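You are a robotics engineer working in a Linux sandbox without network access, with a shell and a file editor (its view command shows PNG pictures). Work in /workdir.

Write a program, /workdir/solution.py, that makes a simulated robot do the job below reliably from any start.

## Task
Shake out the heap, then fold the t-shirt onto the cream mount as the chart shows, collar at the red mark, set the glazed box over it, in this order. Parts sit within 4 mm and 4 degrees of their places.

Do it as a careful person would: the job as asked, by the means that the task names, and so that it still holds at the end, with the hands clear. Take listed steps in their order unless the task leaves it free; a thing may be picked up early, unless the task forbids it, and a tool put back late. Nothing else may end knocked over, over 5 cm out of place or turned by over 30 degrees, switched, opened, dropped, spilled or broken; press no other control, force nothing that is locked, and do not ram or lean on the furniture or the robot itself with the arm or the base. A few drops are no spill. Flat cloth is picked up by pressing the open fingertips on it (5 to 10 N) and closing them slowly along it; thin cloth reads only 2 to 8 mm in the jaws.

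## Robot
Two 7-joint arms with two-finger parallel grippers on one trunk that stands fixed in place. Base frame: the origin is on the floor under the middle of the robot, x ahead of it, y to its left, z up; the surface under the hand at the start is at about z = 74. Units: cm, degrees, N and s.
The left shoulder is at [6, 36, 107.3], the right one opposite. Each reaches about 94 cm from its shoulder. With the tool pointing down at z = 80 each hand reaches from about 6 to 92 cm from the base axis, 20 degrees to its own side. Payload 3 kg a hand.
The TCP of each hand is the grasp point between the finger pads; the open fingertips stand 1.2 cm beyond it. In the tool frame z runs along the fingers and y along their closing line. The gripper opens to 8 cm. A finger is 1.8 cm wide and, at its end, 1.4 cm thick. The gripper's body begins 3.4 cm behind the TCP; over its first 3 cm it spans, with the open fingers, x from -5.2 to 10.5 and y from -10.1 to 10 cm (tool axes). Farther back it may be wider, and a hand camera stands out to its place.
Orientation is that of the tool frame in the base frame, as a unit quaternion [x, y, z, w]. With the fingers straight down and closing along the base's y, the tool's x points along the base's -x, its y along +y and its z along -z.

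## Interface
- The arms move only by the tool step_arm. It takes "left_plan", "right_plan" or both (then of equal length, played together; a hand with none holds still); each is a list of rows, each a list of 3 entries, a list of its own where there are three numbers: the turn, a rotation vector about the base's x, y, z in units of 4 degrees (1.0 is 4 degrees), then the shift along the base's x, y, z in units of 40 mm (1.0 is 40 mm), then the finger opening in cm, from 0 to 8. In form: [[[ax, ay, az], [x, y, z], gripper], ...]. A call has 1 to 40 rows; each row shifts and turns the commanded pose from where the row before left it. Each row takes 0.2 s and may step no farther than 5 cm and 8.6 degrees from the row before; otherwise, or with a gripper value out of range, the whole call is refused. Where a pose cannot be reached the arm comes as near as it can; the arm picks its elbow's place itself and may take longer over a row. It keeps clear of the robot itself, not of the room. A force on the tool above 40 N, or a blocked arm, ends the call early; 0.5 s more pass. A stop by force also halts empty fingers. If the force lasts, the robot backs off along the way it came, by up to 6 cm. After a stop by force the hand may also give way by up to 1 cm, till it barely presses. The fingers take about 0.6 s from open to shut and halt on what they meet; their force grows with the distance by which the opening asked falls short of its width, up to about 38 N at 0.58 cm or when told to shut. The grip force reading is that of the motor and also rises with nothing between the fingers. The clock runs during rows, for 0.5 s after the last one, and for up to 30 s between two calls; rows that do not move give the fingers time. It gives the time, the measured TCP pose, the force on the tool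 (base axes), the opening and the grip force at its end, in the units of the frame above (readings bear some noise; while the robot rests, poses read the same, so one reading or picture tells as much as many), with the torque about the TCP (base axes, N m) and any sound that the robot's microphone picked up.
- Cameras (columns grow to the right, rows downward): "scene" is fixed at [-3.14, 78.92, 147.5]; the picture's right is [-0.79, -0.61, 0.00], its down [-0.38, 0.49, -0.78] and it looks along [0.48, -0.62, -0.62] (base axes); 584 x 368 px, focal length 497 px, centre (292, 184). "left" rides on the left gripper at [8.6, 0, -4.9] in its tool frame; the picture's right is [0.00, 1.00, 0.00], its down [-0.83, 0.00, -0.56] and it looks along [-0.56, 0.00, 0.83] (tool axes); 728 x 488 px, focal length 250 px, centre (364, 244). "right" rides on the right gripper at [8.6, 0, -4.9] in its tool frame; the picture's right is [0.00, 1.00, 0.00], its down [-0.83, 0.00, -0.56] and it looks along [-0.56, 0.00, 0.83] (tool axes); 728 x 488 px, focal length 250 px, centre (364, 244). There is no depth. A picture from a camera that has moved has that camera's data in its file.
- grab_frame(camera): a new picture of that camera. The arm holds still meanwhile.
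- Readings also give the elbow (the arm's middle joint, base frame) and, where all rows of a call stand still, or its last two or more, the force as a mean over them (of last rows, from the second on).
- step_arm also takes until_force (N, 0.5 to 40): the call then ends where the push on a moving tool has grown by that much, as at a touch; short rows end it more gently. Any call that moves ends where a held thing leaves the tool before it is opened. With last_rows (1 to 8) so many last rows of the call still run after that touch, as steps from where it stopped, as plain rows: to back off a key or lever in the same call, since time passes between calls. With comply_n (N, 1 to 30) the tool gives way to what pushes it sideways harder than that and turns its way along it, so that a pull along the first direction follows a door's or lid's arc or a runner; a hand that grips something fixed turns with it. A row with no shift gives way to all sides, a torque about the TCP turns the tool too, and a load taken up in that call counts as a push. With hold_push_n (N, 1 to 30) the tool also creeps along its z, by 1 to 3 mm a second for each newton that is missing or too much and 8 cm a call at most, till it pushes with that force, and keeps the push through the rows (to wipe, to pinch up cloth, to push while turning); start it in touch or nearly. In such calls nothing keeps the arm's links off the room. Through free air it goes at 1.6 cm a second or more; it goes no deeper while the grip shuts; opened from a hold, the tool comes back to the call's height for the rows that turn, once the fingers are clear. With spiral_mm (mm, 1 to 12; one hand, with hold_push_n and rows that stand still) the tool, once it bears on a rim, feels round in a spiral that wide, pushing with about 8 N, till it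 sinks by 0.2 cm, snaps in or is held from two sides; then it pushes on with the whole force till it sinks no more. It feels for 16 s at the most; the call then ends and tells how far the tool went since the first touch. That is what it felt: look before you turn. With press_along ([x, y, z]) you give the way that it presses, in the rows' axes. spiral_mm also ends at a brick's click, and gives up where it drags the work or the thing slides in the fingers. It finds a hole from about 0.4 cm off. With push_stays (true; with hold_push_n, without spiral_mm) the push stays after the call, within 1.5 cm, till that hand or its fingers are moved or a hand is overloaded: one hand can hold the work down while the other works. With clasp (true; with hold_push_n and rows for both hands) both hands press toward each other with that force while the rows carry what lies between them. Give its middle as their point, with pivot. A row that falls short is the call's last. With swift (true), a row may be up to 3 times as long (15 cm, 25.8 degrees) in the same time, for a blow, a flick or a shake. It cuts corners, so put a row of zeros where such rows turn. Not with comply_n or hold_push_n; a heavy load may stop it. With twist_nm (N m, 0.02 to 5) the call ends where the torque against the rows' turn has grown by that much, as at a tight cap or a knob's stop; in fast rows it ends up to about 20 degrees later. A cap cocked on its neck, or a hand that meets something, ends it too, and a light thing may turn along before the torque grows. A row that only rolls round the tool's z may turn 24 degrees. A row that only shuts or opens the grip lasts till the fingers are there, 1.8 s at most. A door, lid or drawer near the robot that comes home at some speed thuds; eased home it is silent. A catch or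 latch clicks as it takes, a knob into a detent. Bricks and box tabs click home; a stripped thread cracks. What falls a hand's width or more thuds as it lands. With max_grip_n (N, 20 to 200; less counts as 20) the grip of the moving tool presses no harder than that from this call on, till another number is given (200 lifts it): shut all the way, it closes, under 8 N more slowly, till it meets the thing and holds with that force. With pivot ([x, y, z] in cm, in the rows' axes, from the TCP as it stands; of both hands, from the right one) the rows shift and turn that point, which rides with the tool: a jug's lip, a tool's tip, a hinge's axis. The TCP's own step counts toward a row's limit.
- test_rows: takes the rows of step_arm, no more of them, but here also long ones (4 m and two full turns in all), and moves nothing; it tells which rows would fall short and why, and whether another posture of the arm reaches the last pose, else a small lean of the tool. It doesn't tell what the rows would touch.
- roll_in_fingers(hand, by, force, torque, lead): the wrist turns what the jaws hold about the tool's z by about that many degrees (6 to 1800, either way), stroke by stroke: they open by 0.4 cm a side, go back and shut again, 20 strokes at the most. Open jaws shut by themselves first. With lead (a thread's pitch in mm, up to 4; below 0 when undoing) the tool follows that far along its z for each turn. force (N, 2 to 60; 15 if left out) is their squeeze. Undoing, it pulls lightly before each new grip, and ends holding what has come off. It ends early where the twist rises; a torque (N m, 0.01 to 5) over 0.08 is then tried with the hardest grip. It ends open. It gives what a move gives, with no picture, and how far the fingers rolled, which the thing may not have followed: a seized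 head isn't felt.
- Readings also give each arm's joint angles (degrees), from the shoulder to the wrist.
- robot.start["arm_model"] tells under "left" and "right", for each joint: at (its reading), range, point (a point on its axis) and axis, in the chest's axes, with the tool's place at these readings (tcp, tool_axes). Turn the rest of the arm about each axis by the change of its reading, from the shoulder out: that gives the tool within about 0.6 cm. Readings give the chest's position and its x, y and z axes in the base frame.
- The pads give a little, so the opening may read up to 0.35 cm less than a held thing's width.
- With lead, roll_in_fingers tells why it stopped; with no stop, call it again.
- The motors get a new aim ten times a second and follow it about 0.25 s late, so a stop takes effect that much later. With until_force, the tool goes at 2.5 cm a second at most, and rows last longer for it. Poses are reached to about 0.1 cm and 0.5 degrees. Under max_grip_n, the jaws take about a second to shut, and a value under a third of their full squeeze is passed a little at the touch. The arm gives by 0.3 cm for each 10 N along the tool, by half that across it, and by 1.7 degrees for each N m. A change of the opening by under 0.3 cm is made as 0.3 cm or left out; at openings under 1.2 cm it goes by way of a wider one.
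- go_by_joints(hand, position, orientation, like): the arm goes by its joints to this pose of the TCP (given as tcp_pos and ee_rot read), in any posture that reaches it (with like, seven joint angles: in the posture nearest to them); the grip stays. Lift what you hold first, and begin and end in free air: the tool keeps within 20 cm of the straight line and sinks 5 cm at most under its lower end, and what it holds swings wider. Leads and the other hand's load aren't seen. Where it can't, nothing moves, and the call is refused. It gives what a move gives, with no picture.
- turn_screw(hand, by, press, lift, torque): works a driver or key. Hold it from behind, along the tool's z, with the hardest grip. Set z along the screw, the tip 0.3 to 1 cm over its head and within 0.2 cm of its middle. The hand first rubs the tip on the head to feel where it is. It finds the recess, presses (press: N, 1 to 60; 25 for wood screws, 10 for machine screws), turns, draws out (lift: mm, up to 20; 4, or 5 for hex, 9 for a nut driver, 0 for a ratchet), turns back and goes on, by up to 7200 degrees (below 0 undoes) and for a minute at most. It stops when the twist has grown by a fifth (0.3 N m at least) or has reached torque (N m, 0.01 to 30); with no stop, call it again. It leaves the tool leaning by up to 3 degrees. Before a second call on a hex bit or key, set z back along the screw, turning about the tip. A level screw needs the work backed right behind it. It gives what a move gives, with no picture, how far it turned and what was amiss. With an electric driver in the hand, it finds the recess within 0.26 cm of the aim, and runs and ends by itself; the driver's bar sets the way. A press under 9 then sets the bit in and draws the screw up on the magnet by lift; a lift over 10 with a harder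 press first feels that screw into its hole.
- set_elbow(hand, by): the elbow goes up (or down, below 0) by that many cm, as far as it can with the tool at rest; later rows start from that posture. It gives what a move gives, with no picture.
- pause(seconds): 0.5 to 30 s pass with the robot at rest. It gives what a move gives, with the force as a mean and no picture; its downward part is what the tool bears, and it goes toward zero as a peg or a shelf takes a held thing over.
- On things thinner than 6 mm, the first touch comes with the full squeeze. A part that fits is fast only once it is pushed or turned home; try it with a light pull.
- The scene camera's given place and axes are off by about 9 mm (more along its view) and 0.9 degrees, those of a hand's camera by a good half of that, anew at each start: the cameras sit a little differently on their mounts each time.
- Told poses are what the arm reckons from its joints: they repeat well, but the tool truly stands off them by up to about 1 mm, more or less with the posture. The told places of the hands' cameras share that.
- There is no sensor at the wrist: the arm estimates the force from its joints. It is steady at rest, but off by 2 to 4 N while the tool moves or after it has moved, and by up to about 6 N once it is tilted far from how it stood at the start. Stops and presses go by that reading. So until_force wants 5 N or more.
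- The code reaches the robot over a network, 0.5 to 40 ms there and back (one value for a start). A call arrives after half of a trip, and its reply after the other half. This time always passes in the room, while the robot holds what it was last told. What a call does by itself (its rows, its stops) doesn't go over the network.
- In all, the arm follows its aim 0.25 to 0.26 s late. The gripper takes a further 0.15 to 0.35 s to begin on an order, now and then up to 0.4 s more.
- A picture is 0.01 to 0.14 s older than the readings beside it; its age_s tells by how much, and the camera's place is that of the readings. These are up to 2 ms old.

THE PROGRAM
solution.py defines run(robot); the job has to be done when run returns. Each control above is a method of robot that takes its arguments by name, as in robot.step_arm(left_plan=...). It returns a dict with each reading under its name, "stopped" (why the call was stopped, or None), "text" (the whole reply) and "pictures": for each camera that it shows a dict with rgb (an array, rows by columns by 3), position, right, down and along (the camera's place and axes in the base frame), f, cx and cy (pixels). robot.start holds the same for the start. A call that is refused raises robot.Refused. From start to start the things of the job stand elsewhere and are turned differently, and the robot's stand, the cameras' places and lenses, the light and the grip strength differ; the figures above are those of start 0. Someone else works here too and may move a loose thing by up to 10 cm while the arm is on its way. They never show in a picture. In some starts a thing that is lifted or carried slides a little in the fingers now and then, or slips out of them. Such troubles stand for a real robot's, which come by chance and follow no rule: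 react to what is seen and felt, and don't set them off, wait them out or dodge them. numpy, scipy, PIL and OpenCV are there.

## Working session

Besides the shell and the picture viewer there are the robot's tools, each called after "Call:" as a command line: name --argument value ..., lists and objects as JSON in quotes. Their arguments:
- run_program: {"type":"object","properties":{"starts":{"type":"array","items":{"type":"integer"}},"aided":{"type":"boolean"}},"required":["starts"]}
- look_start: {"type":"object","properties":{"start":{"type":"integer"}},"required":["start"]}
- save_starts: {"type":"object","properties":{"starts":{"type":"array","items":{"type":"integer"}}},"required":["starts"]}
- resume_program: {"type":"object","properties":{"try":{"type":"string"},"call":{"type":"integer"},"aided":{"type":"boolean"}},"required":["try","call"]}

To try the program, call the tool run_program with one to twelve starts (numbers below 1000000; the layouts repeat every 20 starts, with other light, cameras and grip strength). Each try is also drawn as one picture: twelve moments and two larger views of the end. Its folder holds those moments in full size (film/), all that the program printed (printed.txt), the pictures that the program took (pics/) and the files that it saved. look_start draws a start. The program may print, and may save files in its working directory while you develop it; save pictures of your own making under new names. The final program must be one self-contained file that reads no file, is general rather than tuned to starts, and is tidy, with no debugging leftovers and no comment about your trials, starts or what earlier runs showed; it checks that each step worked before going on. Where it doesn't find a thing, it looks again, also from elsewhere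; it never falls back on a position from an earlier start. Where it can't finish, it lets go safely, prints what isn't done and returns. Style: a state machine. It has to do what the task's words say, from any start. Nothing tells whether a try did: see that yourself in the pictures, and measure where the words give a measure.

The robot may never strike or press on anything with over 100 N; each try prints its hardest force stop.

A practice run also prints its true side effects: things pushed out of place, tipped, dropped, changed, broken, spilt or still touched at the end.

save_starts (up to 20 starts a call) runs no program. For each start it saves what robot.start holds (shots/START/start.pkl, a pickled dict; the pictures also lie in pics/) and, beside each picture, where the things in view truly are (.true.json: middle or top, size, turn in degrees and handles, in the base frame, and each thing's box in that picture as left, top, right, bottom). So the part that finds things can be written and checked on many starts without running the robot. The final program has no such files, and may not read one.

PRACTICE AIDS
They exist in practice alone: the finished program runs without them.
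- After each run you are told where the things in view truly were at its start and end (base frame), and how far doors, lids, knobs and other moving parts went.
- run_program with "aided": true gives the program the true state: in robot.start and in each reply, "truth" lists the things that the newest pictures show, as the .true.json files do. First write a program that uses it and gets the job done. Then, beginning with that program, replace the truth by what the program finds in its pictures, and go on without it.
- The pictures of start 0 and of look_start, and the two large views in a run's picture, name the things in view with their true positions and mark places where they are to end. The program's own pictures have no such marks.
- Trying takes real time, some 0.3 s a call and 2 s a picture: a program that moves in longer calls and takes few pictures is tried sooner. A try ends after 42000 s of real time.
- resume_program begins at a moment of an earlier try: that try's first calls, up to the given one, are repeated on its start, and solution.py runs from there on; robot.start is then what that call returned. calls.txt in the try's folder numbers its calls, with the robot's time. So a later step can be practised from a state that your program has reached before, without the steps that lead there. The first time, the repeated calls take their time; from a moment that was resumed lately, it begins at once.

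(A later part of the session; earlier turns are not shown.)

View /workdir/pics/t.png

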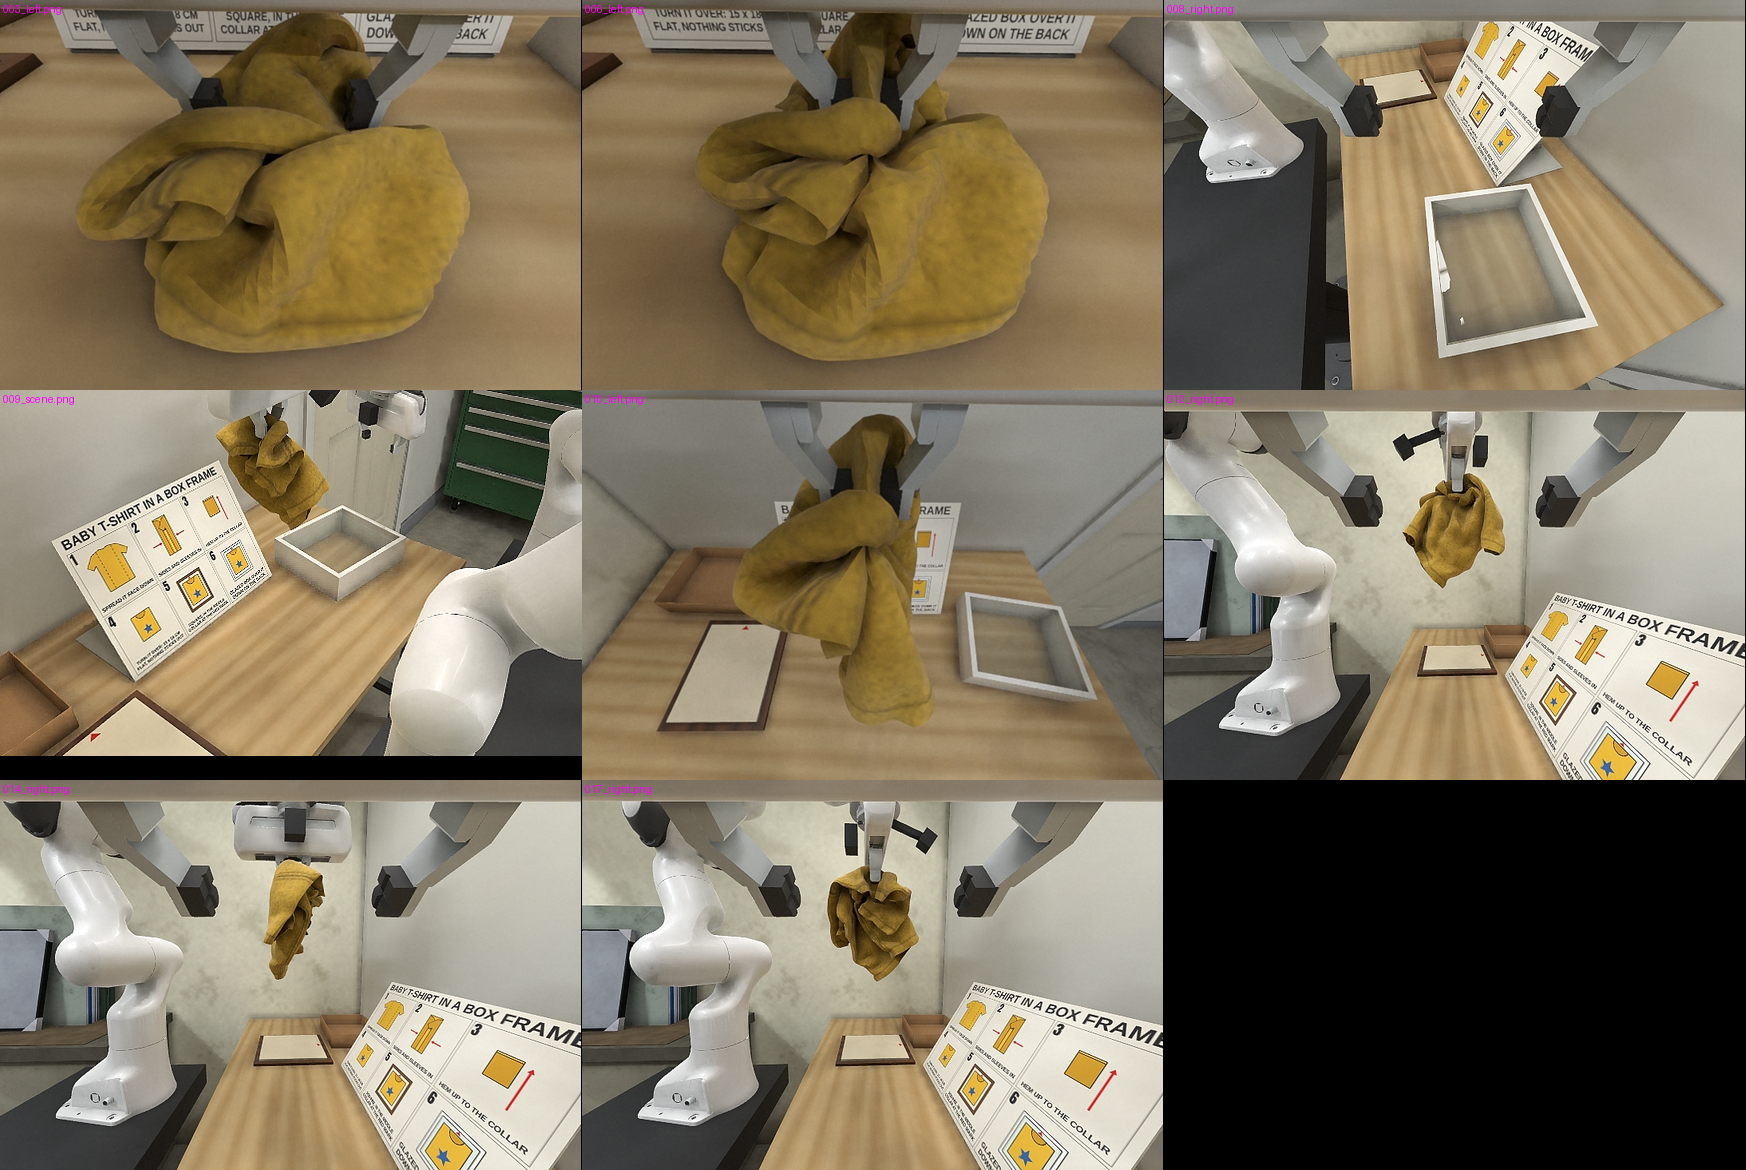

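Call:
run_program --starts '[0,2,5,7,12,16]' --aided true

```text
start 0: the program ran to its end; ended at 33 s after 25 calls; force stops 0; side effects: none; picture: runs/004_start0/film.png
truly, at the start (base frame, cm): baby t-shirt middle [45.0, 25.0, 77.1], its own corners (two of the hem, then the upper outer ends) [[41.8, 22.7, 74.1], [40.0, 29.7, 74.1], [41.1, 31.1, 74.1], [51.4, 20.1, 74.1]], the middle of its top edge [45.3, 29.2, 77.8], 21% lying open; glazed box middle [49.3, -11.6, 77.5], turned -11.0 degrees; cream mount middle [44.0, 58.5, 75.0], turned -90.0 degrees; folding chart middle [68.3, 25.2, 87.3], turned -90.0 degrees; box frame back middle [44.0, 58.5, 74.4], turned -90.0 degrees
truly, at the end (base frame, cm): baby t-shirt middle [45.1, 25.0, 76.5], its own corners (two of the hem, then the upper outer ends) [[41.8, 22.7, 74.1], [40.0, 29.7, 74.1], [41.1, 31.2, 74.1], [51.5, 20.0, 74.1]], the middle of its top edge [45.0, 29.5, 77.2], 22% lying open; glazed box middle [43.4, 26.6, 77.6], turned -62.0 degrees; cream mount middle [44.0, 58.5, 75.0], turned -90.0 degrees; box frame back middle [44.0, 58.5, 74.4], turned -90.0 degrees; card tray middle [69.6, 70.5, 76.7], turned 88.0 degrees
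wall start 16:57:20
stopped: stopped in row 10 (left hand): the force on the tool changed by as much as was asked; the commanded pose now lies on the row's line, as far along as the tool got
t=13.9 left pos [39.26, -9.75, 80.95] F [0.0, -1.0, -0.4] gap 4.01 grip 0.2
t=14.6 left pos [39.23, -9.72, 81.28] F [0.0, -0.8, -1.4] gap 4.01 grip 0.0 [0.01, 0.14, 0.07]
t=15.9 left pos [39.23, -9.72, 81.31] F [0.0, -1.5, -0.1] gap 1.18 grip 38.1 [0.07, 0.05, 0.14]
t=18.1 left pos [39.15, -9.57, 95.33] F [0.2, -0.8, -4.9] gap 1.20 grip 38.0 [0.1, 0.56, 0.09] [-0.636, 0.772, 0.004, -0.004]
{'name': 'glazed box', 'centre': [49.0, -11.5, 90.8], 'size': [21.8, 24.8, 7.0], 'yaw': -11.0, 'tilt': 4, 'foot_top_z': [86.5, 95.1]}
stopped: stopped in row 16 (left hand): the held thing left the tool; the commanded pose is now the measured one
t=21.8 left pos [41.79, 33.98, 95.37] F [0.3, -1.4, -0.9] gap 0.00 grip 29.1 [0.14, 0.14, 0.06] [-0.301, 0.954, -0.003, 0.001]
{'name': 'glazed box', 'centre': [43.4, 26.6, 77.6], 'size': [21.8, 24.8, 7.0], 'yaw': -62.0, 'tilt': 0, 'foot_top_z': [74.0, 81.2]}
t=26.2 left pos [44.09, 68.78, 85.32] F [1.1, -1.1, 0.4] gap 0.00 grip 29.0 [0.02, 0.09, 0.15] [0.002, 1.0, 0.0, -0.001]
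{'name': 'glazed box', 'centre': [43.4, 26.6, 77.6], 'size': [21.8, 24.8, 7.0], 'yaw': -62.0, 'tilt': 0, 'foot_top_z': [74.0, 81.2]}
t=29.5 left pos [44.04, 68.77, 81.25] F [0.0, -0.1, 0.8] gap 0.00 grip 29.7 [0.03, 0.12, 0.34] [-0.004, 1.0, 0.001, -0.001]
{'name': 'glazed box', 'centre': [43.4, 26.6, 77.6], 'size': [21.8, 24.8, 7.0], 'yaw': -62.0, 'tilt': 0, 'foot_top_z': [74.0, 81.2]}
{'name': 'glazed box', 'centre': [43.4, 26.6, 77.6], 'size': [21.8, 24.8, 7.0], 'yaw': -62.0, 'tilt': 0, 'foot_top_z': [74.0, 81.2]}
wall end 16:59:21 121.4003918170929 33.3

start 2: the program ran to its end; ended at 31 s after 25 calls; force stops 0; side effects: none; picture: runs/004_start2/film.png
truly, at the start (base frame, cm): baby t-shirt middle [49.9, 31.0, 77.2], its own corners (two of the hem, then the upper outer ends) [[54.8, 34.3, 74.2], [50.7, 33.4, 74.2], [41.9, 36.5, 74.5], [53.1, 22.3, 74.1]], the middle of its top edge [41.6, 26.5, 75.0], 24% lying open; glazed box middle [42.8, -3.1, 77.5], turned -12.0 degrees; cream mount middle [49.0, 63.5, 75.0], turned -90.0 degrees; box frame back middle [49.0, 63.5, 74.4], turned -90.0 degrees; folding chart middle [73.3, 26.8, 87.3], turned -89.0 degrees
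truly, at the end (base frame, cm): baby t-shirt middle [49.9, 31.0, 77.2], its own corners (two of the hem, then the upper outer ends) [[54.8, 34.3, 74.2], [50.7, 33.4, 74.2], [41.9, 36.5, 74.5], [53.1, 22.3, 74.1]], the middle of its top edge [41.6, 26.5, 75.0], 24% lying open; glazed box middle [42.3, -3.1, 77.5], turned -12.0 degrees; cream mount middle [49.0, 63.5, 75.0], turned -90.0 degrees; box frame back middle [49.0, 63.5, 74.4], turned -90.0 degrees; card tray middle [76.8, 66.5, 76.7], turned 89.0 degrees
wall start 16:57:20
stopped: stopped in row 10 (left hand): the force on the tool changed by as much as was asked; the commanded pose now lies on the row's line, as far along as the tool got
t=11.4 left pos [32.82, -0.98, 81.0] F [0.8, -0.5, 1.7] gap 4.00 grip 0.0
t=12.1 left pos [32.79, -1.0, 81.41] F [1.1, 1.4, -0.9] gap 4.00 grip 0.1 [-0.22, 0.03, 0.19]
t=13.4 left pos [32.78, -0.97, 81.39] F [0.3, 1.3, -0.9] gap 1.19 grip 35.3 [-0.31, -0.09, 0.14]
stopped: stopped in row 7 (left hand): the held thing left the tool; the commanded pose is now the measured one
t=15.1 left pos [32.71, -1.06, 92.03] F [0.2, 0.9, -1.7] gap 0.00 grip 27.1 [-0.15, 0.07, -0.05] [-0.629, 0.778, -0.001, -0.001]
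{'name': 'glazed box', 'centre': [42.3, -3.1, 77.5], 'size': [21.8, 24.8, 7.0], 'yaw': -12.0, 'tilt': 0, 'foot_top_z': [74.0, 81.1]}
t=21.6 left pos [49.06, 73.85, 95.49] F [0.5, 1.1, 1.1] gap 0.00 grip 26.9 [-0.19, 0.06, -0.01] [0.002, 1.0, 0.001, 0.0]
{'name': 'glazed box', 'centre': [42.3, -3.1, 77.5], 'size': [21.8, 24.8, 7.0], 'yaw': -12.0, 'tilt': 0, 'foot_top_z': [74.0, 81.0]}
t=23.5 left pos [49.04, 73.76, 85.39] F [-0.1, 1.2, 0.3] gap 0.00 grip 27.6 [-0.1, 0.07, 0.0] [-0.002, 1.0, 0.0, -0.002]
{'name': 'glazed box', 'centre': [42.3, -3.1, 77.5], 'size': [21.8, 24.8, 7.0], 'yaw': -12.0, 'tilt': 0, 'foot_top_z': [74.0, 81.0]}
t=26.8 left pos [49.06, 73.78, 81.51] F [0.7, 1.6, 2.1] gap 0.00 grip 26.8 [-0.18, 0.06, 0.08] [0.003, 1.0, 0.0, -0.002]
{'name': 'glazed box', 'centre': [42.3, -3.1, 77.5], 'size': [21.8, 24.8, 7.0], 'yaw': -12.0, 'tilt': 0, 'foot_top_z': [74.0, 81.0]}
{'name': 'glazed box', 'centre': [42.3, -3.1, 77.5], 'size': [21.8, 24.8, 7.0], 'yaw': -12.0, 'tilt': 0, 'foot_top_z': [74.0, 81.0]}
wall end 16:58:48 87.63114023208618 31.4

start 5: the program ran to its end; ended at 33 s after 25 calls; force stops 1, the hardest at 40 N; side effects: none; picture: runs/004_start5/film.png
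truly, at the start (base frame, cm): baby t-shirt middle [44.9, 26.0, 77.2], its own corners (two of the hem, then the upper outer ends) [[49.8, 29.2, 74.2], [45.7, 28.4, 74.2], [36.9, 31.4, 74.5], [48.1, 17.3, 74.1]], the middle of its top edge [36.6, 21.4, 75.0], 24% lying open; glazed box middle [43.0, -12.3, 77.5], turned 70.0 degrees; cream mount middle [44.0, 58.5, 75.0], turned -90.0 degrees; box frame back middle [44.0, 58.5, 74.4], turned -90.0 degrees; folding chart middle [71.6, 24.3, 87.3], turned -86.0 degrees
truly, at the end (base frame, cm): baby t-shirt middle [44.8, 26.4, 76.3], its own corners (two of the hem, then the upper outer ends) [[49.8, 29.2, 74.2], [45.9, 28.4, 74.2], [36.7, 31.4, 74.5], [48.1, 17.4, 74.1]], the middle of its top edge [36.8, 21.2, 75.0], 25% lying open; glazed box middle [45.0, 27.8, 77.5], turned 65.0 degrees; cream mount middle [44.0, 58.5, 75.0], turned -90.0 degrees; box frame back middle [44.0, 58.5, 74.4], turned -90.0 degrees; card tray middle [70.7, 69.5, 76.7], turned 91.0 degrees
wall start 16:57:20
stopped: stopped in row 10 (left hand): the force on the tool passed its limit at 40 N (the readings are from after the stop); the commanded pose is now the measured one
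t=12.9 left pos [46.55, -2.59, 81.05] F [-0.8, -0.1, 0.5] gap 4.00 grip 0.0
t=14.4 left pos [46.48, -2.66, 81.44] F [-1.1, 0.1, 0.6] gap 4.00 grip 0.2 [-0.16, -0.1, -0.05]
t=15.7 left pos [46.48, -2.65, 81.43] F [-1.3, 0.5, 1.4] gap 1.19 grip 41.5 [-0.05, 0.04, 0.01]
t=18.2 left pos [46.56, -2.68, 95.45] F [-0.1, 0.8, -3.2] gap 1.19 grip 40.9 [0.19, 0.05, -0.2] [0.175, 0.985, -0.001, 0.0]
{'name': 'glazed box', 'centre': [43.1, -12.1, 90.8], 'size': [21.8, 24.8, 7.0], 'yaw': 70.0, 'tilt': 4, 'foot_top_z': [86.5, 95.1]}
stopped: stopped in row 13 (left hand): the held thing left the tool; the commanded pose is now the measured one
t=21.1 left pos [45.26, 33.9, 95.43] F [-1.3, -0.6, 0.1] gap 0.00 grip 31.6 [-0.22, -0.13, -0.11] [0.086, 0.996, -0.001, 0.0]
{'name': 'glazed box', 'centre': [44.9, 27.8, 78.1], 'size': [21.8, 24.8, 7.0], 'yaw': 65.0, 'tilt': 1, 'foot_top_z': [74.3, 81.9]}
t=25.4 left pos [43.89, 68.8, 85.37] F [-0.4, 0.1, 0.9] gap 0.00 grip 31.7 [-0.09, 0.11, 0.13] [0.002, 1.0, 0.002, -0.001]
{'name': 'glazed box', 'centre': [45.0, 27.8, 77.5], 'size': [21.8, 24.8, 7.0], 'yaw': 65.0, 'tilt': 0, 'foot_top_z': [74.0, 81.0]}
t=28.8 left pos [44.05, 68.84, 81.41] F [-0.2, 0.4, 2.0] gap 0.00 grip 32.3 [-0.26, 0.26, 0.08] [-0.003, 1.0, 0.0, 0.003]
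{'name': 'glazed box', 'centre': [45.0, 27.8, 77.5], 'size': [21.8, 24.8, 7.0], 'yaw': 65.0, 'tilt': 0, 'foot_top_z': [74.0, 81.0]}
{'name': 'glazed box', 'centre': [45.0, 27.8, 77.5], 'size': [21.8, 24.8, 7.0], 'yaw': 65.0, 'tilt': 0, 'foot_top_z': [74.0, 81.0]}
wall end 16:59:21 120.81030654907227 32.8

start 7: the program ran to its end; ended at 32 s after 25 calls; force stops 0; side effects: none; picture: runs/004_start7/film.png
truly, at the start (base frame, cm): baby t-shirt middle [44.9, 26.0, 77.2], its own corners (two of the hem, then the upper outer ends) [[49.8, 29.3, 74.2], [45.7, 28.4, 74.2], [36.9, 31.5, 74.5], [48.1, 17.3, 74.1]], the middle of its top edge [36.6, 21.5, 75.0], 24% lying open; glazed box middle [42.6, -12.0, 77.5], turned 176.0 degrees; cream mount middle [44.0, 58.5, 75.0], turned -90.0 degrees; box frame back middle [44.0, 58.5, 74.4], turned -90.0 degrees; folding chart middle [66.0, 23.2, 87.3], turned -90.0 degrees; card tray middle [73.1, 64.6, 76.7], turned 88.0 degrees
truly, at the end (base frame, cm): baby t-shirt middle [44.9, 26.0, 77.2], its own corners (two of the hem, then the upper outer ends) [[49.8, 29.3, 74.2], [45.7, 28.4, 74.2], [36.9, 31.5, 74.5], [48.1, 17.3, 74.1]], the middle of its top edge [36.6, 21.5, 75.0], 24% lying open; glazed box middle [39.2, -11.6, 77.5], turned 176.0 degrees; cream mount middle [44.0, 58.5, 75.0], turned -90.0 degrees; box frame back middle [44.0, 58.5, 74.4], turned -90.0 degrees; card tray middle [73.1, 64.6, 76.7], turned 88.0 degrees
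wall start 16:57:20
stopped: stopped in row 11 (left hand): the force on the tool changed by as much as was asked; the commanded pose now lies on the row's line, as far along as the tool got
t=11.9 left pos [32.3, -11.35, 81.03] F [0.3, -0.2, 0.5] gap 3.99 grip 0.1
t=12.7 left pos [32.21, -11.42, 81.46] F [-0.1, 0.4, -1.1] gap 3.99 grip 0.1 [-0.03, 0.09, 0.03]
t=13.8 left pos [32.21, -11.42, 81.46] F [-0.1, 0.4, -1.1] gap 1.18 grip 26.3 [-0.02, 0.07, -0.09]
stopped: stopped in row 8 (left hand): the held thing left the tool; the commanded pose is now the measured one
t=15.7 left pos [32.32, -11.19, 93.9] F [0.3, -0.1, -0.2] gap 0.00 grip 20.1 [0.07, 0.02, 0.02] [-0.683, 0.731, 0.002, 0.0]
{'name': 'glazed box', 'centre': [39.2, -11.6, 77.5], 'size': [21.8, 24.8, 7.0], 'yaw': 176.0, 'tilt': 0, 'foot_top_z': [74.0, 81.0]}
t=22.4 left pos [43.97, 68.68, 95.55] F [-0.8, 0.9, -1.1] gap 0.00 grip 20.4 [-0.02, -0.03, 0.03] [-0.002, 1.0, 0.0, 0.002]
{'name': 'glazed box', 'centre': [39.2, -11.6, 77.5], 'size': [21.8, 24.8, 7.0], 'yaw': 176.0, 'tilt': 0, 'foot_top_z': [74.0, 81.0]}
t=25.0 left pos [43.97, 68.89, 85.41] F [0.1, -0.1, 0.0] gap 0.00 grip 20.7 [0.03, 0.11, 0.09] [0.002, 1.0, 0.001, -0.003]
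{'name': 'glazed box', 'centre': [39.2, -11.6, 77.5], 'size': [21.8, 24.8, 7.0], 'yaw': 176.0, 'tilt': 0, 'foot_top_z': [74.0, 81.0]}
t=28.3 left pos [43.99, 68.74, 81.51] F [0.8, -0.5, 1.0] gap 0.00 grip 20.3 [-0.05, 0.23, 0.16] [0.002, 1.0, -0.002, -0.001]
{'name': 'glazed box', 'centre': [39.2, -11.6, 77.5], 'size': [21.8, 24.8, 7.0], 'yaw': 176.0, 'tilt': 0, 'foot_top_z': [74.0, 81.0]}
{'name': 'glazed box', 'centre': [39.2, -11.6, 77.5], 'size': [21.8, 24.8, 7.0], 'yaw': 176.0, 'tilt': 0, 'foot_top_z': [74.0, 81.0]}
wall end 16:58:50 90.22057294845581 32.1

start 12: the program ran to its end; ended at 32 s after 25 calls; force stops 0; side effects: none; picture: runs/004_start12/film.png
truly, at the start (base frame, cm): baby t-shirt middle [50.1, 25.0, 77.1], its own corners (two of the hem, then the upper outer ends) [[53.2, 27.3, 74.1], [55.0, 20.3, 74.1], [53.9, 18.9, 74.1], [43.6, 29.9, 74.1]], the middle of its top edge [49.7, 20.8, 77.8], 21% lying open; glazed box middle [48.2, -10.9, 77.5], turned 93.0 degrees; cream mount middle [49.0, 58.5, 75.0], turned -90.0 degrees; box frame back middle [49.0, 58.5, 74.4], turned -90.0 degrees; folding chart middle [76.2, 19.3, 87.3], turned -87.0 degrees
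truly, at the end (base frame, cm): baby t-shirt middle [50.1, 25.0, 77.1], its own corners (two of the hem, then the upper outer ends) [[53.2, 27.3, 74.1], [55.0, 20.3, 74.1], [53.9, 18.9, 74.1], [43.6, 29.9, 74.1]], the middle of its top edge [49.7, 20.8, 77.8], 21% lying open; glazed box middle [48.0, -10.1, 77.5], turned 93.0 degrees; cream mount middle [49.0, 58.5, 75.0], turned -90.0 degrees; box frame back middle [49.0, 58.5, 74.4], turned -90.0 degrees; card tray middle [77.1, 58.7, 76.7], turned 87.0 degrees
wall start 16:57:20
stopped: stopped in row 11 (left hand): the force on the tool changed by as much as was asked; the commanded pose now lies on the row's line, as far along as the tool got
t=13.8 left pos [47.75, -0.67, 81.03] F [0.9, -2.5, -0.6] gap 4.00 grip 0.3
t=14.6 left pos [47.65, -0.59, 81.42] F [-1.2, -1.1, -0.6] gap 4.00 grip 0.1 [0.33, 0.06, -0.1]
t=15.9 left pos [47.66, -0.59, 81.42] F [-1.4, -0.6, 0.0] gap 1.18 grip 20.4 [0.33, 0.13, -0.18]
stopped: stopped in row 7 (left hand): the held thing left the tool; the commanded pose is now the measured one
t=17.5 left pos [47.68, -0.66, 92.46] F [-1.4, -1.1, 1.9] gap 0.00 grip 15.8 [0.27, -0.07, -0.07] [-0.025, 1.0, 0.001, 0.002]
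{'name': 'glazed box', 'centre': [48.0, -10.1, 77.6], 'size': [21.8, 24.8, 7.0], 'yaw': 93.0, 'tilt': 1, 'foot_top_z': [74.0, 81.3]}
t=23.1 left pos [48.82, 68.74, 95.33] F [0.4, -0.2, 0.6] gap 0.00 grip 15.4 [0.17, 0.16, -0.04] [0.001, 1.0, -0.002, 0.0]
{'name': 'glazed box', 'centre': [48.0, -10.1, 77.5], 'size': [21.8, 24.8, 7.0], 'yaw': 93.0, 'tilt': 0, 'foot_top_z': [74.0, 81.0]}
t=24.6 left pos [49.07, 68.73, 85.49] F [0.1, -0.5, 1.0] gap 0.00 grip 16.6 [0.16, 0.06, -0.06] [0.002, 1.0, 0.002, 0.0]
{'name': 'glazed box', 'centre': [48.0, -10.1, 77.5], 'size': [21.8, 24.8, 7.0], 'yaw': 93.0, 'tilt': 0, 'foot_top_z': [74.0, 81.0]}
t=27.9 left pos [49.01, 68.79, 81.4] F [0.1, 0.1, 0.4] gap 0.00 grip 15.7 [0.18, 0.03, 0.05] [-0.003, 1.0, 0.002, -0.001]
{'name': 'glazed box', 'centre': [48.0, -10.1, 77.5], 'size': [21.8, 24.8, 7.0], 'yaw': 93.0, 'tilt': 0, 'foot_top_z': [74.0, 81.0]}
{'name': 'glazed box', 'centre': [48.0, -10.1, 77.5], 'size': [21.8, 24.8, 7.0], 'yaw': 93.0, 'tilt': 0, 'foot_top_z': [74.0, 81.0]}
wall end 16:58:48 87.43156480789185 31.9

start 16: the program ran to its end; ended at 28 s after 25 calls; force stops 0; side effects: none; picture: runs/004_start16/film.png
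truly, at the start (base frame, cm): baby t-shirt middle [44.9, 36.0, 77.2], its own corners (two of the hem, then the upper outer ends) [[49.8, 39.2, 74.2], [45.7, 38.4, 74.2], [36.9, 41.4, 74.5], [48.1, 27.3, 74.1]], the middle of its top edge [36.6, 31.4, 75.0], 24% lying open; glazed box middle [47.3, 9.8, 77.5], turned 95.0 degrees; folding chart middle [73.1, 35.3, 87.3], turned -89.0 degrees
truly, at the end (base frame, cm): baby t-shirt middle [44.9, 36.0, 77.2], its own corners (two of the hem, then the upper outer ends) [[49.8, 39.2, 74.2], [45.7, 38.4, 74.2], [36.9, 41.4, 74.5], [48.1, 27.3, 74.1]], the middle of its top edge [36.6, 31.4, 75.0], 24% lying open; glazed box middle [47.1, 12.5, 77.5], turned 94.0 degrees; cream mount middle [44.0, 68.5, 75.0], turned -90.0 degrees; box frame back middle [44.0, 68.5, 74.4], turned -90.0 degrees; card tray middle [71.5, 72.6, 76.7], turned 97.0 degrees
wall start 16:57:20
stopped: stopped in row 10 (left hand): the force on the tool changed by as much as was asked; the commanded pose now lies on the row's line, as far along as the tool got
t=10.6 left pos [46.39, 20.04, 81.11] F [0.3, 0.7, -0.5] gap 4.00 grip 0.1
t=11.3 left pos [46.4, 20.05, 81.47] F [1.2, 0.6, -2.3] gap 4.00 grip 0.0 [-0.06, -0.06, -0.13]
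t=12.4 left pos [46.41, 20.08, 81.47] F [1.2, 1.1, -1.4] gap 1.19 grip 24.5 [-0.41, -0.06, -0.15]
stopped: stopped in row 8 (left hand): the held thing left the tool; the commanded pose is now the measured one
t=14.3 left pos [46.41, 20.08, 93.79] F [2.4, 1.9, -1.6] gap 0.00 grip 19.2 [-0.23, 0.17, -0.03] [-0.041, 0.999, 0.001, 0.001]
{'name': 'glazed box', 'centre': [47.1, 12.5, 77.5], 'size': [21.8, 24.8, 7.0], 'yaw': 94.0, 'tilt': 0, 'foot_top_z': [74.0, 81.1]}
t=18.8 left pos [44.0, 78.92, 95.43] F [0.6, 0.7, -1.4] gap 0.00 grip 18.5 [-0.14, 0.08, -0.06] [0.0, 1.0, -0.003, -0.001]
{'name': 'glazed box', 'centre': [47.1, 12.5, 77.5], 'size': [21.8, 24.8, 7.0], 'yaw': 94.0, 'tilt': 0, 'foot_top_z': [74.0, 81.0]}
t=20.4 left pos [43.98, 78.82, 85.52] F [1.0, 1.1, 0.3] gap 0.00 grip 18.4 [-0.28, -0.09, -0.03] [0.001, 1.0, 0.001, 0.0]
{'name': 'glazed box', 'centre': [47.1, 12.5, 77.5], 'size': [21.8, 24.8, 7.0], 'yaw': 94.0, 'tilt': 0, 'foot_top_z': [74.0, 81.0]}
t=23.7 left pos [44.02, 78.78, 81.43] F [1.1, 0.5, -0.4] gap 0.00 grip 18.1 [-0.31, 0.12, 0.0] [0.0, 1.0, 0.001, 0.0]
{'name': 'glazed box', 'centre': [47.1, 12.5, 77.5], 'size': [21.8, 24.8, 7.0], 'yaw': 94.0, 'tilt': 0, 'foot_top_z': [74.0, 81.0]}
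{'name': 'glazed box', 'centre': [47.1, 12.5, 77.5], 'size': [21.8, 24.8, 7.0], 'yaw': 94.0, 'tilt': 0, 'foot_top_z': [74.0, 81.0]}
wall end 16:58:40 80.11050701141357 27.9
```

```bash
cd /workdir; grep wall runs/00[4-9]*/printed.txt; tail -30 /tmp/load.txt | paste - - | head -20
```

```text
runs/004_start0/printed.txt:wall start 16:57:20
runs/004_start0/printed.txt:wall end 16:59:21 121.4003918170929 33.3
runs/004_start12/printed.txt:wall start 16:57:20
runs/004_start12/printed.txt:wall end 16:58:48 87.43156480789185 31.9
runs/004_start16/printed.txt:wall start 16:57:20
runs/004_start16/printed.txt:wall end 16:58:40 80.11050701141357 27.9
runs/004_start2/printed.txt:wall start 16:57:20
runs/004_start2/printed.txt:wall end 16:58:48 87.63114023208618 31.4
runs/004_start5/printed.txt:wall start 16:57:20
runs/004_start5/printed.txt:wall end 16:59:21 120.81030654907227 32.8
runs/004_start7/printed.txt:wall start 16:57:20
runs/004_start7/printed.txt:wall end 16:58:50 90.22057294845581 32.1
16:57:13	0.00 0.00 0.00 2/126 1315
16:57:23	0.16 0.03 0.01 2/151 1367
16:57:33	0.28 0.06 0.02 1/151 1370
16:57:43	0.24 0.06 0.02 1/151 1373
16:57:53	0.20 0.06 0.02 1/152 1377
16:58:03	0.17 0.06 0.02 2/152 1380
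16:58:13	0.14 0.05 0.02 2/152 1383
16:58:23	0.12 0.05 0.02 1/152 1386
16:58:33	0.10 0.05 0.02 2/152 1389
16:58:43	0.09 0.05 0.01 1/149 1392
16:58:53	0.07 0.05 0.01 2/139 1407
16:59:03	0.06 0.04 0.01 2/137 1446
16:59:13	0.05 0.04 0.01 2/136 1449
16:59:23	0.04 0.04 0.01 2/130 1452
16:59:33	0.04 0.04 0.01 2/130 1479
```

```bash
cd /workdir; ls runs/004_start0/pics/*.png | tr '\n' ' '; python3 dev/m.py 004_start0 2 1.0 2:6
```

```text
runs/004_start0/pics/000_left.png runs/004_start0/pics/000_right.png runs/004_start0/pics/000_scene.png runs/004_start0/pics/002_right.png runs/004_start0/pics/003_left.png runs/004_start0/pics/005_left.png runs/004_start0/pics/008_left.png runs/004_start0/pics/010_left.png runs/004_start0/pics/015_left.png runs/004_start0/pics/017_left.png runs/004_start0/pics/020_left.png runs/004_start0/pics/022_left.png runs/004_start0/pics/025_left.png runs/004_start0/pics/029_left.png /workdir/runs/004_start0 4
```

View /workdir/pics/t.png

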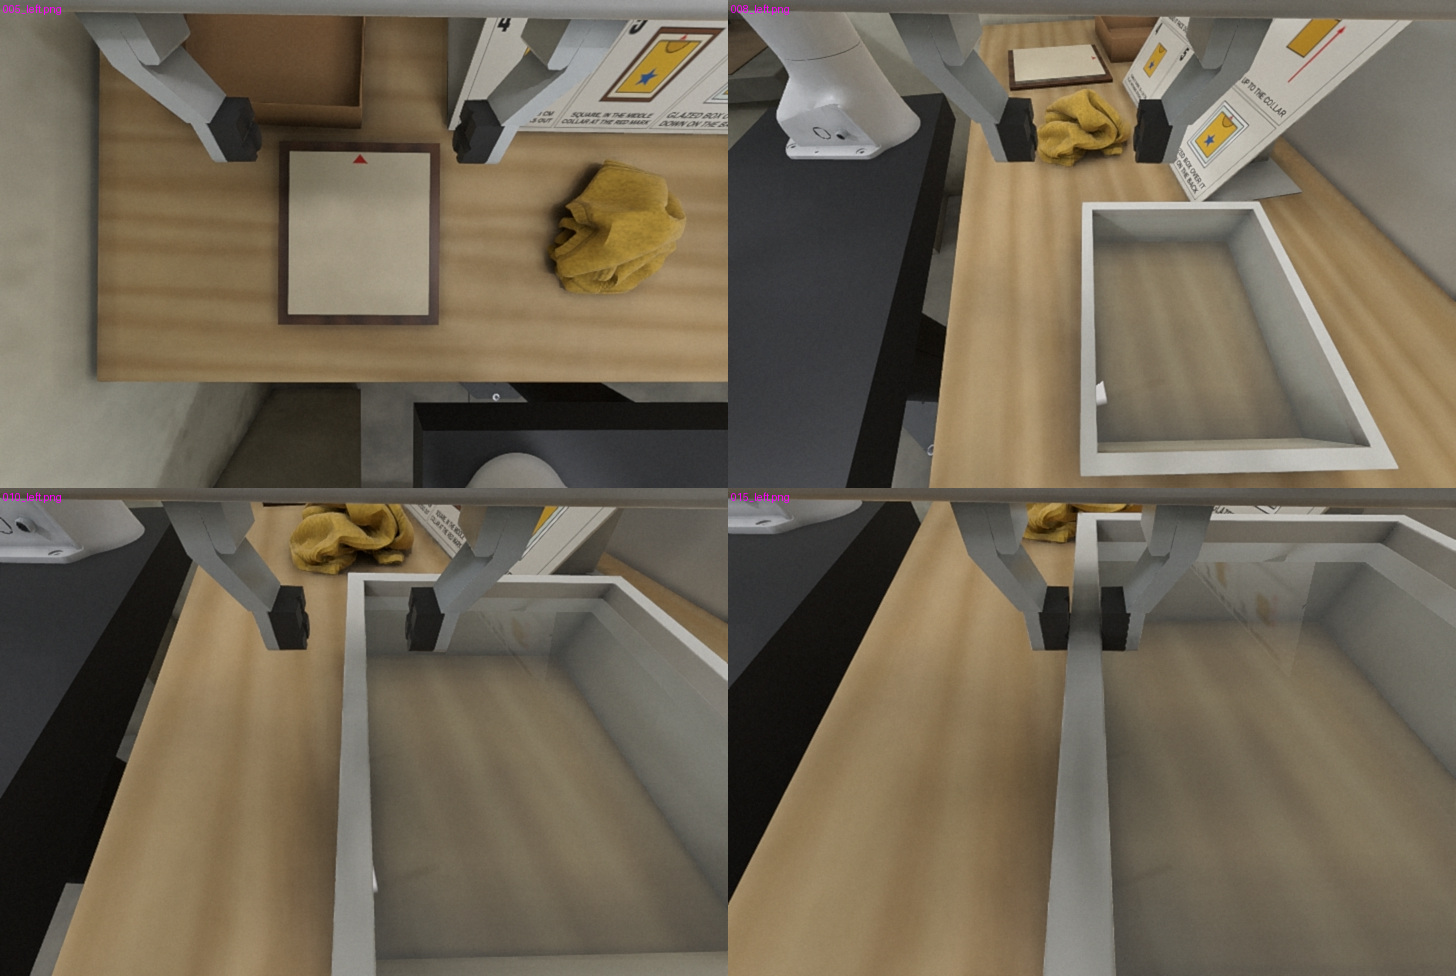

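```bash
cd /workdir && cat > dev/base.py <<'EOF'
import math, time, os
import numpy as np
import cv2
from scipy.spatial.transform import Rotation as Rot

HANDS = ("left", "right")
DOWN = Rot.from_quat([0, 1, 0, 0])
UP = np.array([0.0, 0.0, 1.0])


def about(axis, angle):
    return Rot.from_rotvec(np.asarray(axis, float) / np.linalg.norm(axis) * angle, degrees=True)


def tool(yaw=0.0, pitch=0.0, roll=0.0):
    """Fingers down; pitch > 0 swings the tips toward the camera's side, roll > 0 toward +y; then yaw."""
    return Rot.from_euler("ZXY", [yaw, roll, pitch], degrees=True) * DOWN


def heading(angle):
    return np.array([math.cos(math.radians(angle)), math.sin(math.radians(angle)), 0.0])


def angle_of(v):
    return math.degrees(math.atan2(v[1], v[0]))


def wrap(angle, period=360.0, near=0.0):
    return (angle - near + period / 2) % period - period / 2 + near


class Arms:
    """Queues rows for both hands and plays them."""

    def __init__(self, robot):
        self.robot = robot
        self.state = robot.start
        self.pos, self.rot = {}, {}
        self.gap = {h: robot.start[h + "_finger_gap"] if robot.start[h + "_finger_gap"] > 2.5 else 0.0 for h in HANDS}
        self.rows = {h: [] for h in HANDS}
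        self.used = set()
        self.sync(True)

    def sync(self, always):
        for h in HANDS:
            p, q = np.array(self.state[h + "_tcp_pos"], float), Rot.from_quat(self.state[h + "_ee_rot"])
            if always or np.linalg.norm(p - self.pos[h]) > 0.5 or (q * self.rot[h].inv()).magnitude() > 0.04:
                self.pos[h], self.rot[h] = p, q

    def row(self, goals):
        for h in HANDS:
            p, q, g = goals.get(h, (None, None, None))
            p = self.pos[h] if p is None else np.asarray(p, float)
            q = self.rot[h] if q is None else q
            g = self.gap[h] if g is None else float(g)
            self.rows[h].append([((q * self.rot[h].inv()).as_rotvec(degrees=True) / 4).tolist(), ((p - self.pos[h]) / 4).tolist(), min(g, 8.0)])
            self.pos[h], self.rot[h], self.gap[h] = p, q, g
        self.used |= set(goals)
        return self

    def to(self, goals, step=9.0, turn=18.0, rows=1, ramp=False):
        legs = {}
        for h, (p, q, g) in goals.items():
            shift = np.zeros(3) if p is None else np.asarray(p, float) - self.pos[h]
            spin = np.zeros(3) if q is None else (q * self.rot[h].inv()).as_rotvec(degrees=True)
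            rows = max(rows, math.ceil(np.linalg.norm(shift) / step - 1e-6), math.ceil(np.linalg.norm(spin) / turn - 1e-6))
            legs[h] = (self.pos[h], shift, self.rot[h], spin, self.gap[h], self.gap[h] if g is None else g)
        for t in np.arange(1, rows + 1) / rows:
            self.row({h: (p + t * shift, Rot.from_rotvec(t * spin, degrees=True) * q, g0 + t * (g1 - g0) if ramp else g1)
                      for h, (p, shift, q, spin, g0, g1) in legs.items()})
        return self

    def wait(self, rows):
        for _ in range(rows):
            self.row({})
        return self

    def play(self, **options):
        rows, used = self.rows, self.used
        self.rows, self.used = {h: [] for h in HANDS}, set()
        total = len(rows["left"])
        for i in range(0, total, 40):
            part = {h + "_plan": rows[h][i:i + 40] for h in used}
            swift = any(np.linalg.norm(r[0]) > 2.14 or np.linalg.norm(r[1]) > 1.245 for v in part.values() for r in v)
            self.state = self.robot.step_arm(**part, **options, **({"swift": True} if swift else {}))
            if self.state["stopped"]:
                print("   stopped:", self.state["stopped"])
                for h in HANDS:
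                    self.gap[h] = 0.0 if self.state[h + "_finger_gap"] < 1.5 else self.state[h + "_finger_gap"]
                break
        if not self.state["stopped"] and "hold_push_n" not in options:
            for h in used:
                e = np.linalg.norm(np.array(self.state[h + "_tcp_pos"]) - self.pos[h]); a = np.degrees((Rot.from_quat(self.state[h + "_ee_rot"]) * self.rot[h].inv()).magnitude())
                if e > 0.5 or a > 2.3:
                    print("   OFF", h, round(e, 2), round(a, 1), self.pos[h].round(1), self.state[h + "_joint angles"], self.state["text"][:200].split("time:")[0])
        self.sync(bool(self.state["stopped"]) or "hold_push_n" in options)
        return not self.state["stopped"]

    def rd(self, tag, *hands):
        r = self.state
        print("t=%.1f %s" % (r["time"], tag), *["| %s %s F %s gap %.2f grip %.0f" % (h[0], r[h + "_tcp_pos"], r[h + "_contact_force"], r[h + "_finger_gap"], r[h + "_finger_force"]) for h in hands])


def thing(r, name):
    for t in r.get("truth") or []:
        if name in t["name"]:
            return t


def start_no():
    import re
    m = re.search(r"start(\d+)", os.getcwd())
    return int(m.group(1)) if m else -1
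EOF
cat > dev/kin.py <<'EOF'
"""Offline arm model and a mock robot for dry runs."""
import pickle, numpy as np
from scipy.spatial.transform import Rotation as Rot
S = pickle.load(open('/workdir/shots/0/start.pkl', 'rb'))
M = S['arm_model']; CH = np.array([0, 0, 107.3])

def fk(h, q):
    m = M[h]; R = np.eye(3); t = np.zeros(3); pts = []; axs = []
    for a, p, q0, qi in zip(m['axis'], m['point'], m['at'], q):
        a = np.array(a); p = np.array(p)
        pts.append(R @ p + t + CH); axs.append(R @ a)
        Ri = Rot.from_rotvec(a / np.linalg.norm(a) * np.radians(qi - q0)).as_matrix()
        t = R @ (p - Ri @ p) + t; R = R @ Ri
    return R @ np.array(m['tcp']) + t + CH, R @ np.array(m['tool_axes']).T, np.array(pts), np.array(axs)

def ik(h, p, R, q, iters=30):
    q = np.array(q, float); rng = np.array(M[h]['range'])
    for _ in range(iters):
        x, Rx, pts, axs = fk(h, q)
        e = np.r_[p - x, 20 * Rot.from_matrix(R @ Rx.T).as_rotvec()]
        if np.linalg.norm(e) < 0.02: break
        J = np.vstack([np.cross(axs, x - pts).T, 20 * axs.T])
        mid = rng.mean(1); half = (rng[:, 1] - rng[:, 0]) / 2
        w = 1 - 0.97 * np.abs((q - mid) / half) ** 6
        Jw = J * w
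        Jp = Jw.T @ np.linalg.inv(Jw @ Jw.T + 4 * np.eye(6))
        dq = w * (Jp @ e)
        g = -((q - mid) / half) ** 5 * 0.03; g[2] += -0.002 * np.radians(q[2])
        dq += g - w * (Jp @ (J @ g))
        q = np.clip(q + np.degrees(np.clip(dq, -0.2, 0.2)), rng[:, 0], rng[:, 1])
    x, Rx, pts, axs = fk(h, q)
    return q, np.linalg.norm(p - x), np.degrees(Rot.from_matrix(R @ Rx.T).magnitude()), pts
EOF
cat > /tmp/t1.py <<'EOF'
import sys; sys.path.insert(0,'/workdir/dev')
from base import *; from kin import *
np.set_printoptions(precision=0, suppress=True)
print(fk('left',M['left']['at'])[2])
def path(h,poses):
    q=M[h]['at']; p0,R0,_,_=fk(h,q); R0=Rot.from_matrix(R0)
    for p,R in poses:
        p=np.array(p,float); rv=(R*R0.inv()).as_rotvec()
        for t in np.linspace(0,1,12)[1:]:
            q,e,a,pts=ik(h,p0+t*(p-p0),(Rot.from_rotvec(t*rv)*R0).as_matrix(),q)
        print(h,p,q,round(e,1),round(a,1),'wrist',pts[5],'elbow',pts[3]); p0,R0=p,R
for ox,oy in [(0,0),(10,0),(0,10),(10,10)]:
    print(ox,oy)
    path('left',[((42+ox,y+oy,80),tool(0,0,45)) for y in (20,0,-10,20,47.6)])
    path('left',[((31+ox,y+oy,80),tool(90,0,-45)) for y in (20,0,-10,20,58.5)])
EOF
python3 /tmp/t1.py
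```

```text
[[  6.  36. 107.]
 [  6.  36. 107.]
 [ -8.  29. 135.]
 [ -2.  32. 139.]
 [ 32.  49. 128.]
 [ 32.  49. 128.]
 [ 40.  53. 117.]]
0 0
left [42. 20. 80.] [-13.  35.  50. 134. -61.  78.  83.] 0.0 0.0 wrist [ 41.  12. 101.] elbow [ 29.  35. 130.]
left [42.  0. 80.] [ 15.  51.  45. 102. -52.  93.  85.] 0.0 0.0 wrist [ 41.  -8. 101.] elbow [ 32.  23. 122.]
left [ 42. -10.  80.] [ 32.  61.  39.  78. -49. 101.  82.] 0.0 0.0 wrist [ 41. -18. 101.] elbow [ 29.  15. 117.]
left [42. 20. 80.] [ -1.  29.  38. 134. -55.  71.  80.] 0.0 0.0 wrist [ 40.  11. 101.] elbow [ 27.  31. 132.]
left [42. 48. 80.] [-24.  15.  18. 151. -84.  50.  71.] 0.0 0.0 wrist [ 39.  39. 101.] elbow [ 22.  40. 136.]
left [31. 20. 80.] [-22. -72. 133. 164. 146.  18.  67.] 0.0 0.1 wrist [11. 17. 89.] elbow [-21.  19. 112.]
left [31.  0. 80.] [-54. -53. 139. 131. 128. -17.  58.] 0.0 0.1 wrist [11. -5. 89.] elbow [ -7.   9. 121.]
left [ 31. -10.  80.] [-66. -57. 143. 104. 149. -29.  29.] 0.1 0.4 wrist [ 13. -17.  92.] elbow [ -2.   6. 119.]
left [31. 20. 80.] [-21. -73. 133. 164. 145.  19.  69.] 0.0 0.1 wrist [11. 17. 89.] elbow [-22.  19. 111.]
left [31. 58. 80.] [-131.   36.   69.  156.  131.   12. -112.] 0.0 0.0 wrist [ 22.  62. 100.] elbow [ -2.  57. 131.]
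10 0
left [52. 20. 80.] [ -5.  39.  39. 118. -62.  79.  73.] 0.0 0.0 wrist [ 49.  11. 101.] elbow [ 31.  33. 128.]
left [52.  0. 80.] [ 19.  56.  37.  86. -54.  95.  74.] 0.0 0.0 wrist [ 50.  -9. 101.] elbow [ 33.  21. 119.]
left [ 52. -10.  80.] [ 36.  70.  33.  55. -52. 105.  68.] 0.0 0.0 wrist [ 49. -19. 100.] elbow [ 29.  13. 112.]
left [52. 20. 80.] [  1.  36.  31. 119. -58.  75.  71.] 0.0 0.0 wrist [ 49.  11. 101.] elbow [ 30.  31. 129.]
left [52. 48. 80.] [-20.  25.  17. 135. -78.  53.  62.] 0.0 0.0 wrist [ 48.  38. 100.] elbow [ 26.  41. 133.]
left [41. 20. 80.] [-43. -80. 123. 155. 148.  28.  48.] 0.0 0.1 wrist [22. 14. 90.] elbow [-13.   9. 108.]
left [41.  0. 80.] [-62. -59. 134. 128. 113.  -7.  67.] 0.0 0.1 wrist [21. -3. 89.] elbow [ -3.   7. 119.]
left [ 41. -10.  80.] [-79. -59. 145.  97. 145. -26.  24.] 0.0 0.2 wrist [ 24. -18.  92.] elbow [  5.   5. 118.]
left [41. 20. 80.] [-42. -82. 124. 155. 147.  29.  50.] 0.0 0.1 wrist [22. 14. 90.] elbow [-13.  10. 107.]
left [41. 58. 80.] [-135.  -50.  110.  158.  137.   69.  -42.] 0.0 0.0 wrist [31. 52. 99.] elbow [ 30.  23. 126.]
0 10
left [42. 30. 80.] [-28.  28.  50. 144. -69.  71.  80.] 0.0 0.0 wrist [ 40.  21. 101.] elbow [ 26.  39. 133.]
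left [42. 10. 80.] [  0.  44.  49. 120. -57.  86.  86.] 0.0 0.0 wrist [ 41.   2. 101.] elbow [ 32.  30. 126.]
left [42.  0. 80.] [ 16.  51.  44. 102. -52.  92.  85.] 0.0 0.0 wrist [ 41.  -8. 101.] elbow [ 32.  23. 123.]
left [42. 30. 80.] [-16.  23.  39. 144. -64.  65.  77.] 0.0 0.0 wrist [ 40.  21. 101.] elbow [ 25.  36. 134.]
left [42. 58. 80.] [-38.  17.  16. 148. -97.  46.  67.] 0.0 0.0 wrist [ 39.  49. 100.] elbow [ 21.  45. 135.]
left [31. 30. 80.] [-14. -79. 150. 173. 161.  29.  72.] 0.5 1.9 wrist [11. 26. 88.] elbow [-24.  24. 106.]
left [31. 10. 80.] [-32. -64. 129. 150. 129.   4.  72.] 0.0 0.0 wrist [10.  7. 89.] elbow [-17.  14. 116.]
left [31.  0. 80.] [-54. -53. 139. 130. 129. -17.  57.] 0.0 0.1 wrist [11. -5. 89.] elbow [ -7.   9. 121.]
left [31. 30. 80.] [-14. -79. 150. 173. 161.  29.  72.] 0.5 1.9 wrist [11. 26. 88.] elbow [-24.  24. 106.]
left [31. 68. 80.] [-137.   57.   72.  143.  107.   -9.  -99.] 0.0 0.1 wrist [ 23.  70. 101.] elbow [ -9.  61. 123.]
10 10
left [52. 30. 80.] [-15.  33.  36. 128. -67.  71.  70.] 0.0 0.0 wrist [ 49.  21. 100.] elbow [ 29.  37. 130.]
left [52. 10. 80.] [  6.  47.  38. 105. -57.  86.  75.] 0.0 0.0 wrist [ 50.   1. 101.] elbow [ 33.  28. 124.]
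left [52.  0. 80.] [ 20.  56.  36.  86. -53.  94.  74.] 0.0 0.0 wrist [ 50.  -9. 101.] elbow [ 32.  21. 120.]
left [52. 30. 80.] [ -9.  31.  30. 128. -64.  68.  69.] 0.0 0.0 wrist [ 49.  21. 100.] elbow [ 29.  36. 131.]
left [52. 58. 80.] [-29.  26.  13. 132. -86.  48.  58.] 0.0 0.0 wrist [ 47.  48. 100.] elbow [ 25.  45. 132.]
left [41. 30. 80.] [-45. -88. 128. 165. 159.  43.  41.] 0.1 0.8 wrist [23. 23. 91.] elbow [-12.   9. 103.]
left [41. 10. 80.] [-46. -73. 123. 143. 133.  14.  57.] 0.0 0.0 wrist [21.  5. 89.] elbow [-11.   8. 112.]
left [41.  0. 80.] [-60. -60. 133. 129. 109.  -6.  72.] 0.0 0.1 wrist [20. -3. 89.] elbow [ -4.   7. 118.]
left [41. 30. 80.] [-45. -88. 128. 165. 159.  43.  41.] 0.1 0.8 wrist [23. 23. 91.] elbow [-12.   9. 103.]
left [41. 68. 80.] [-150.  -66.  108.  147.  132.   84.  -37.] 0.0 0.0 wrist [30. 61. 98.] elbow [ 36.  28. 118.]
```

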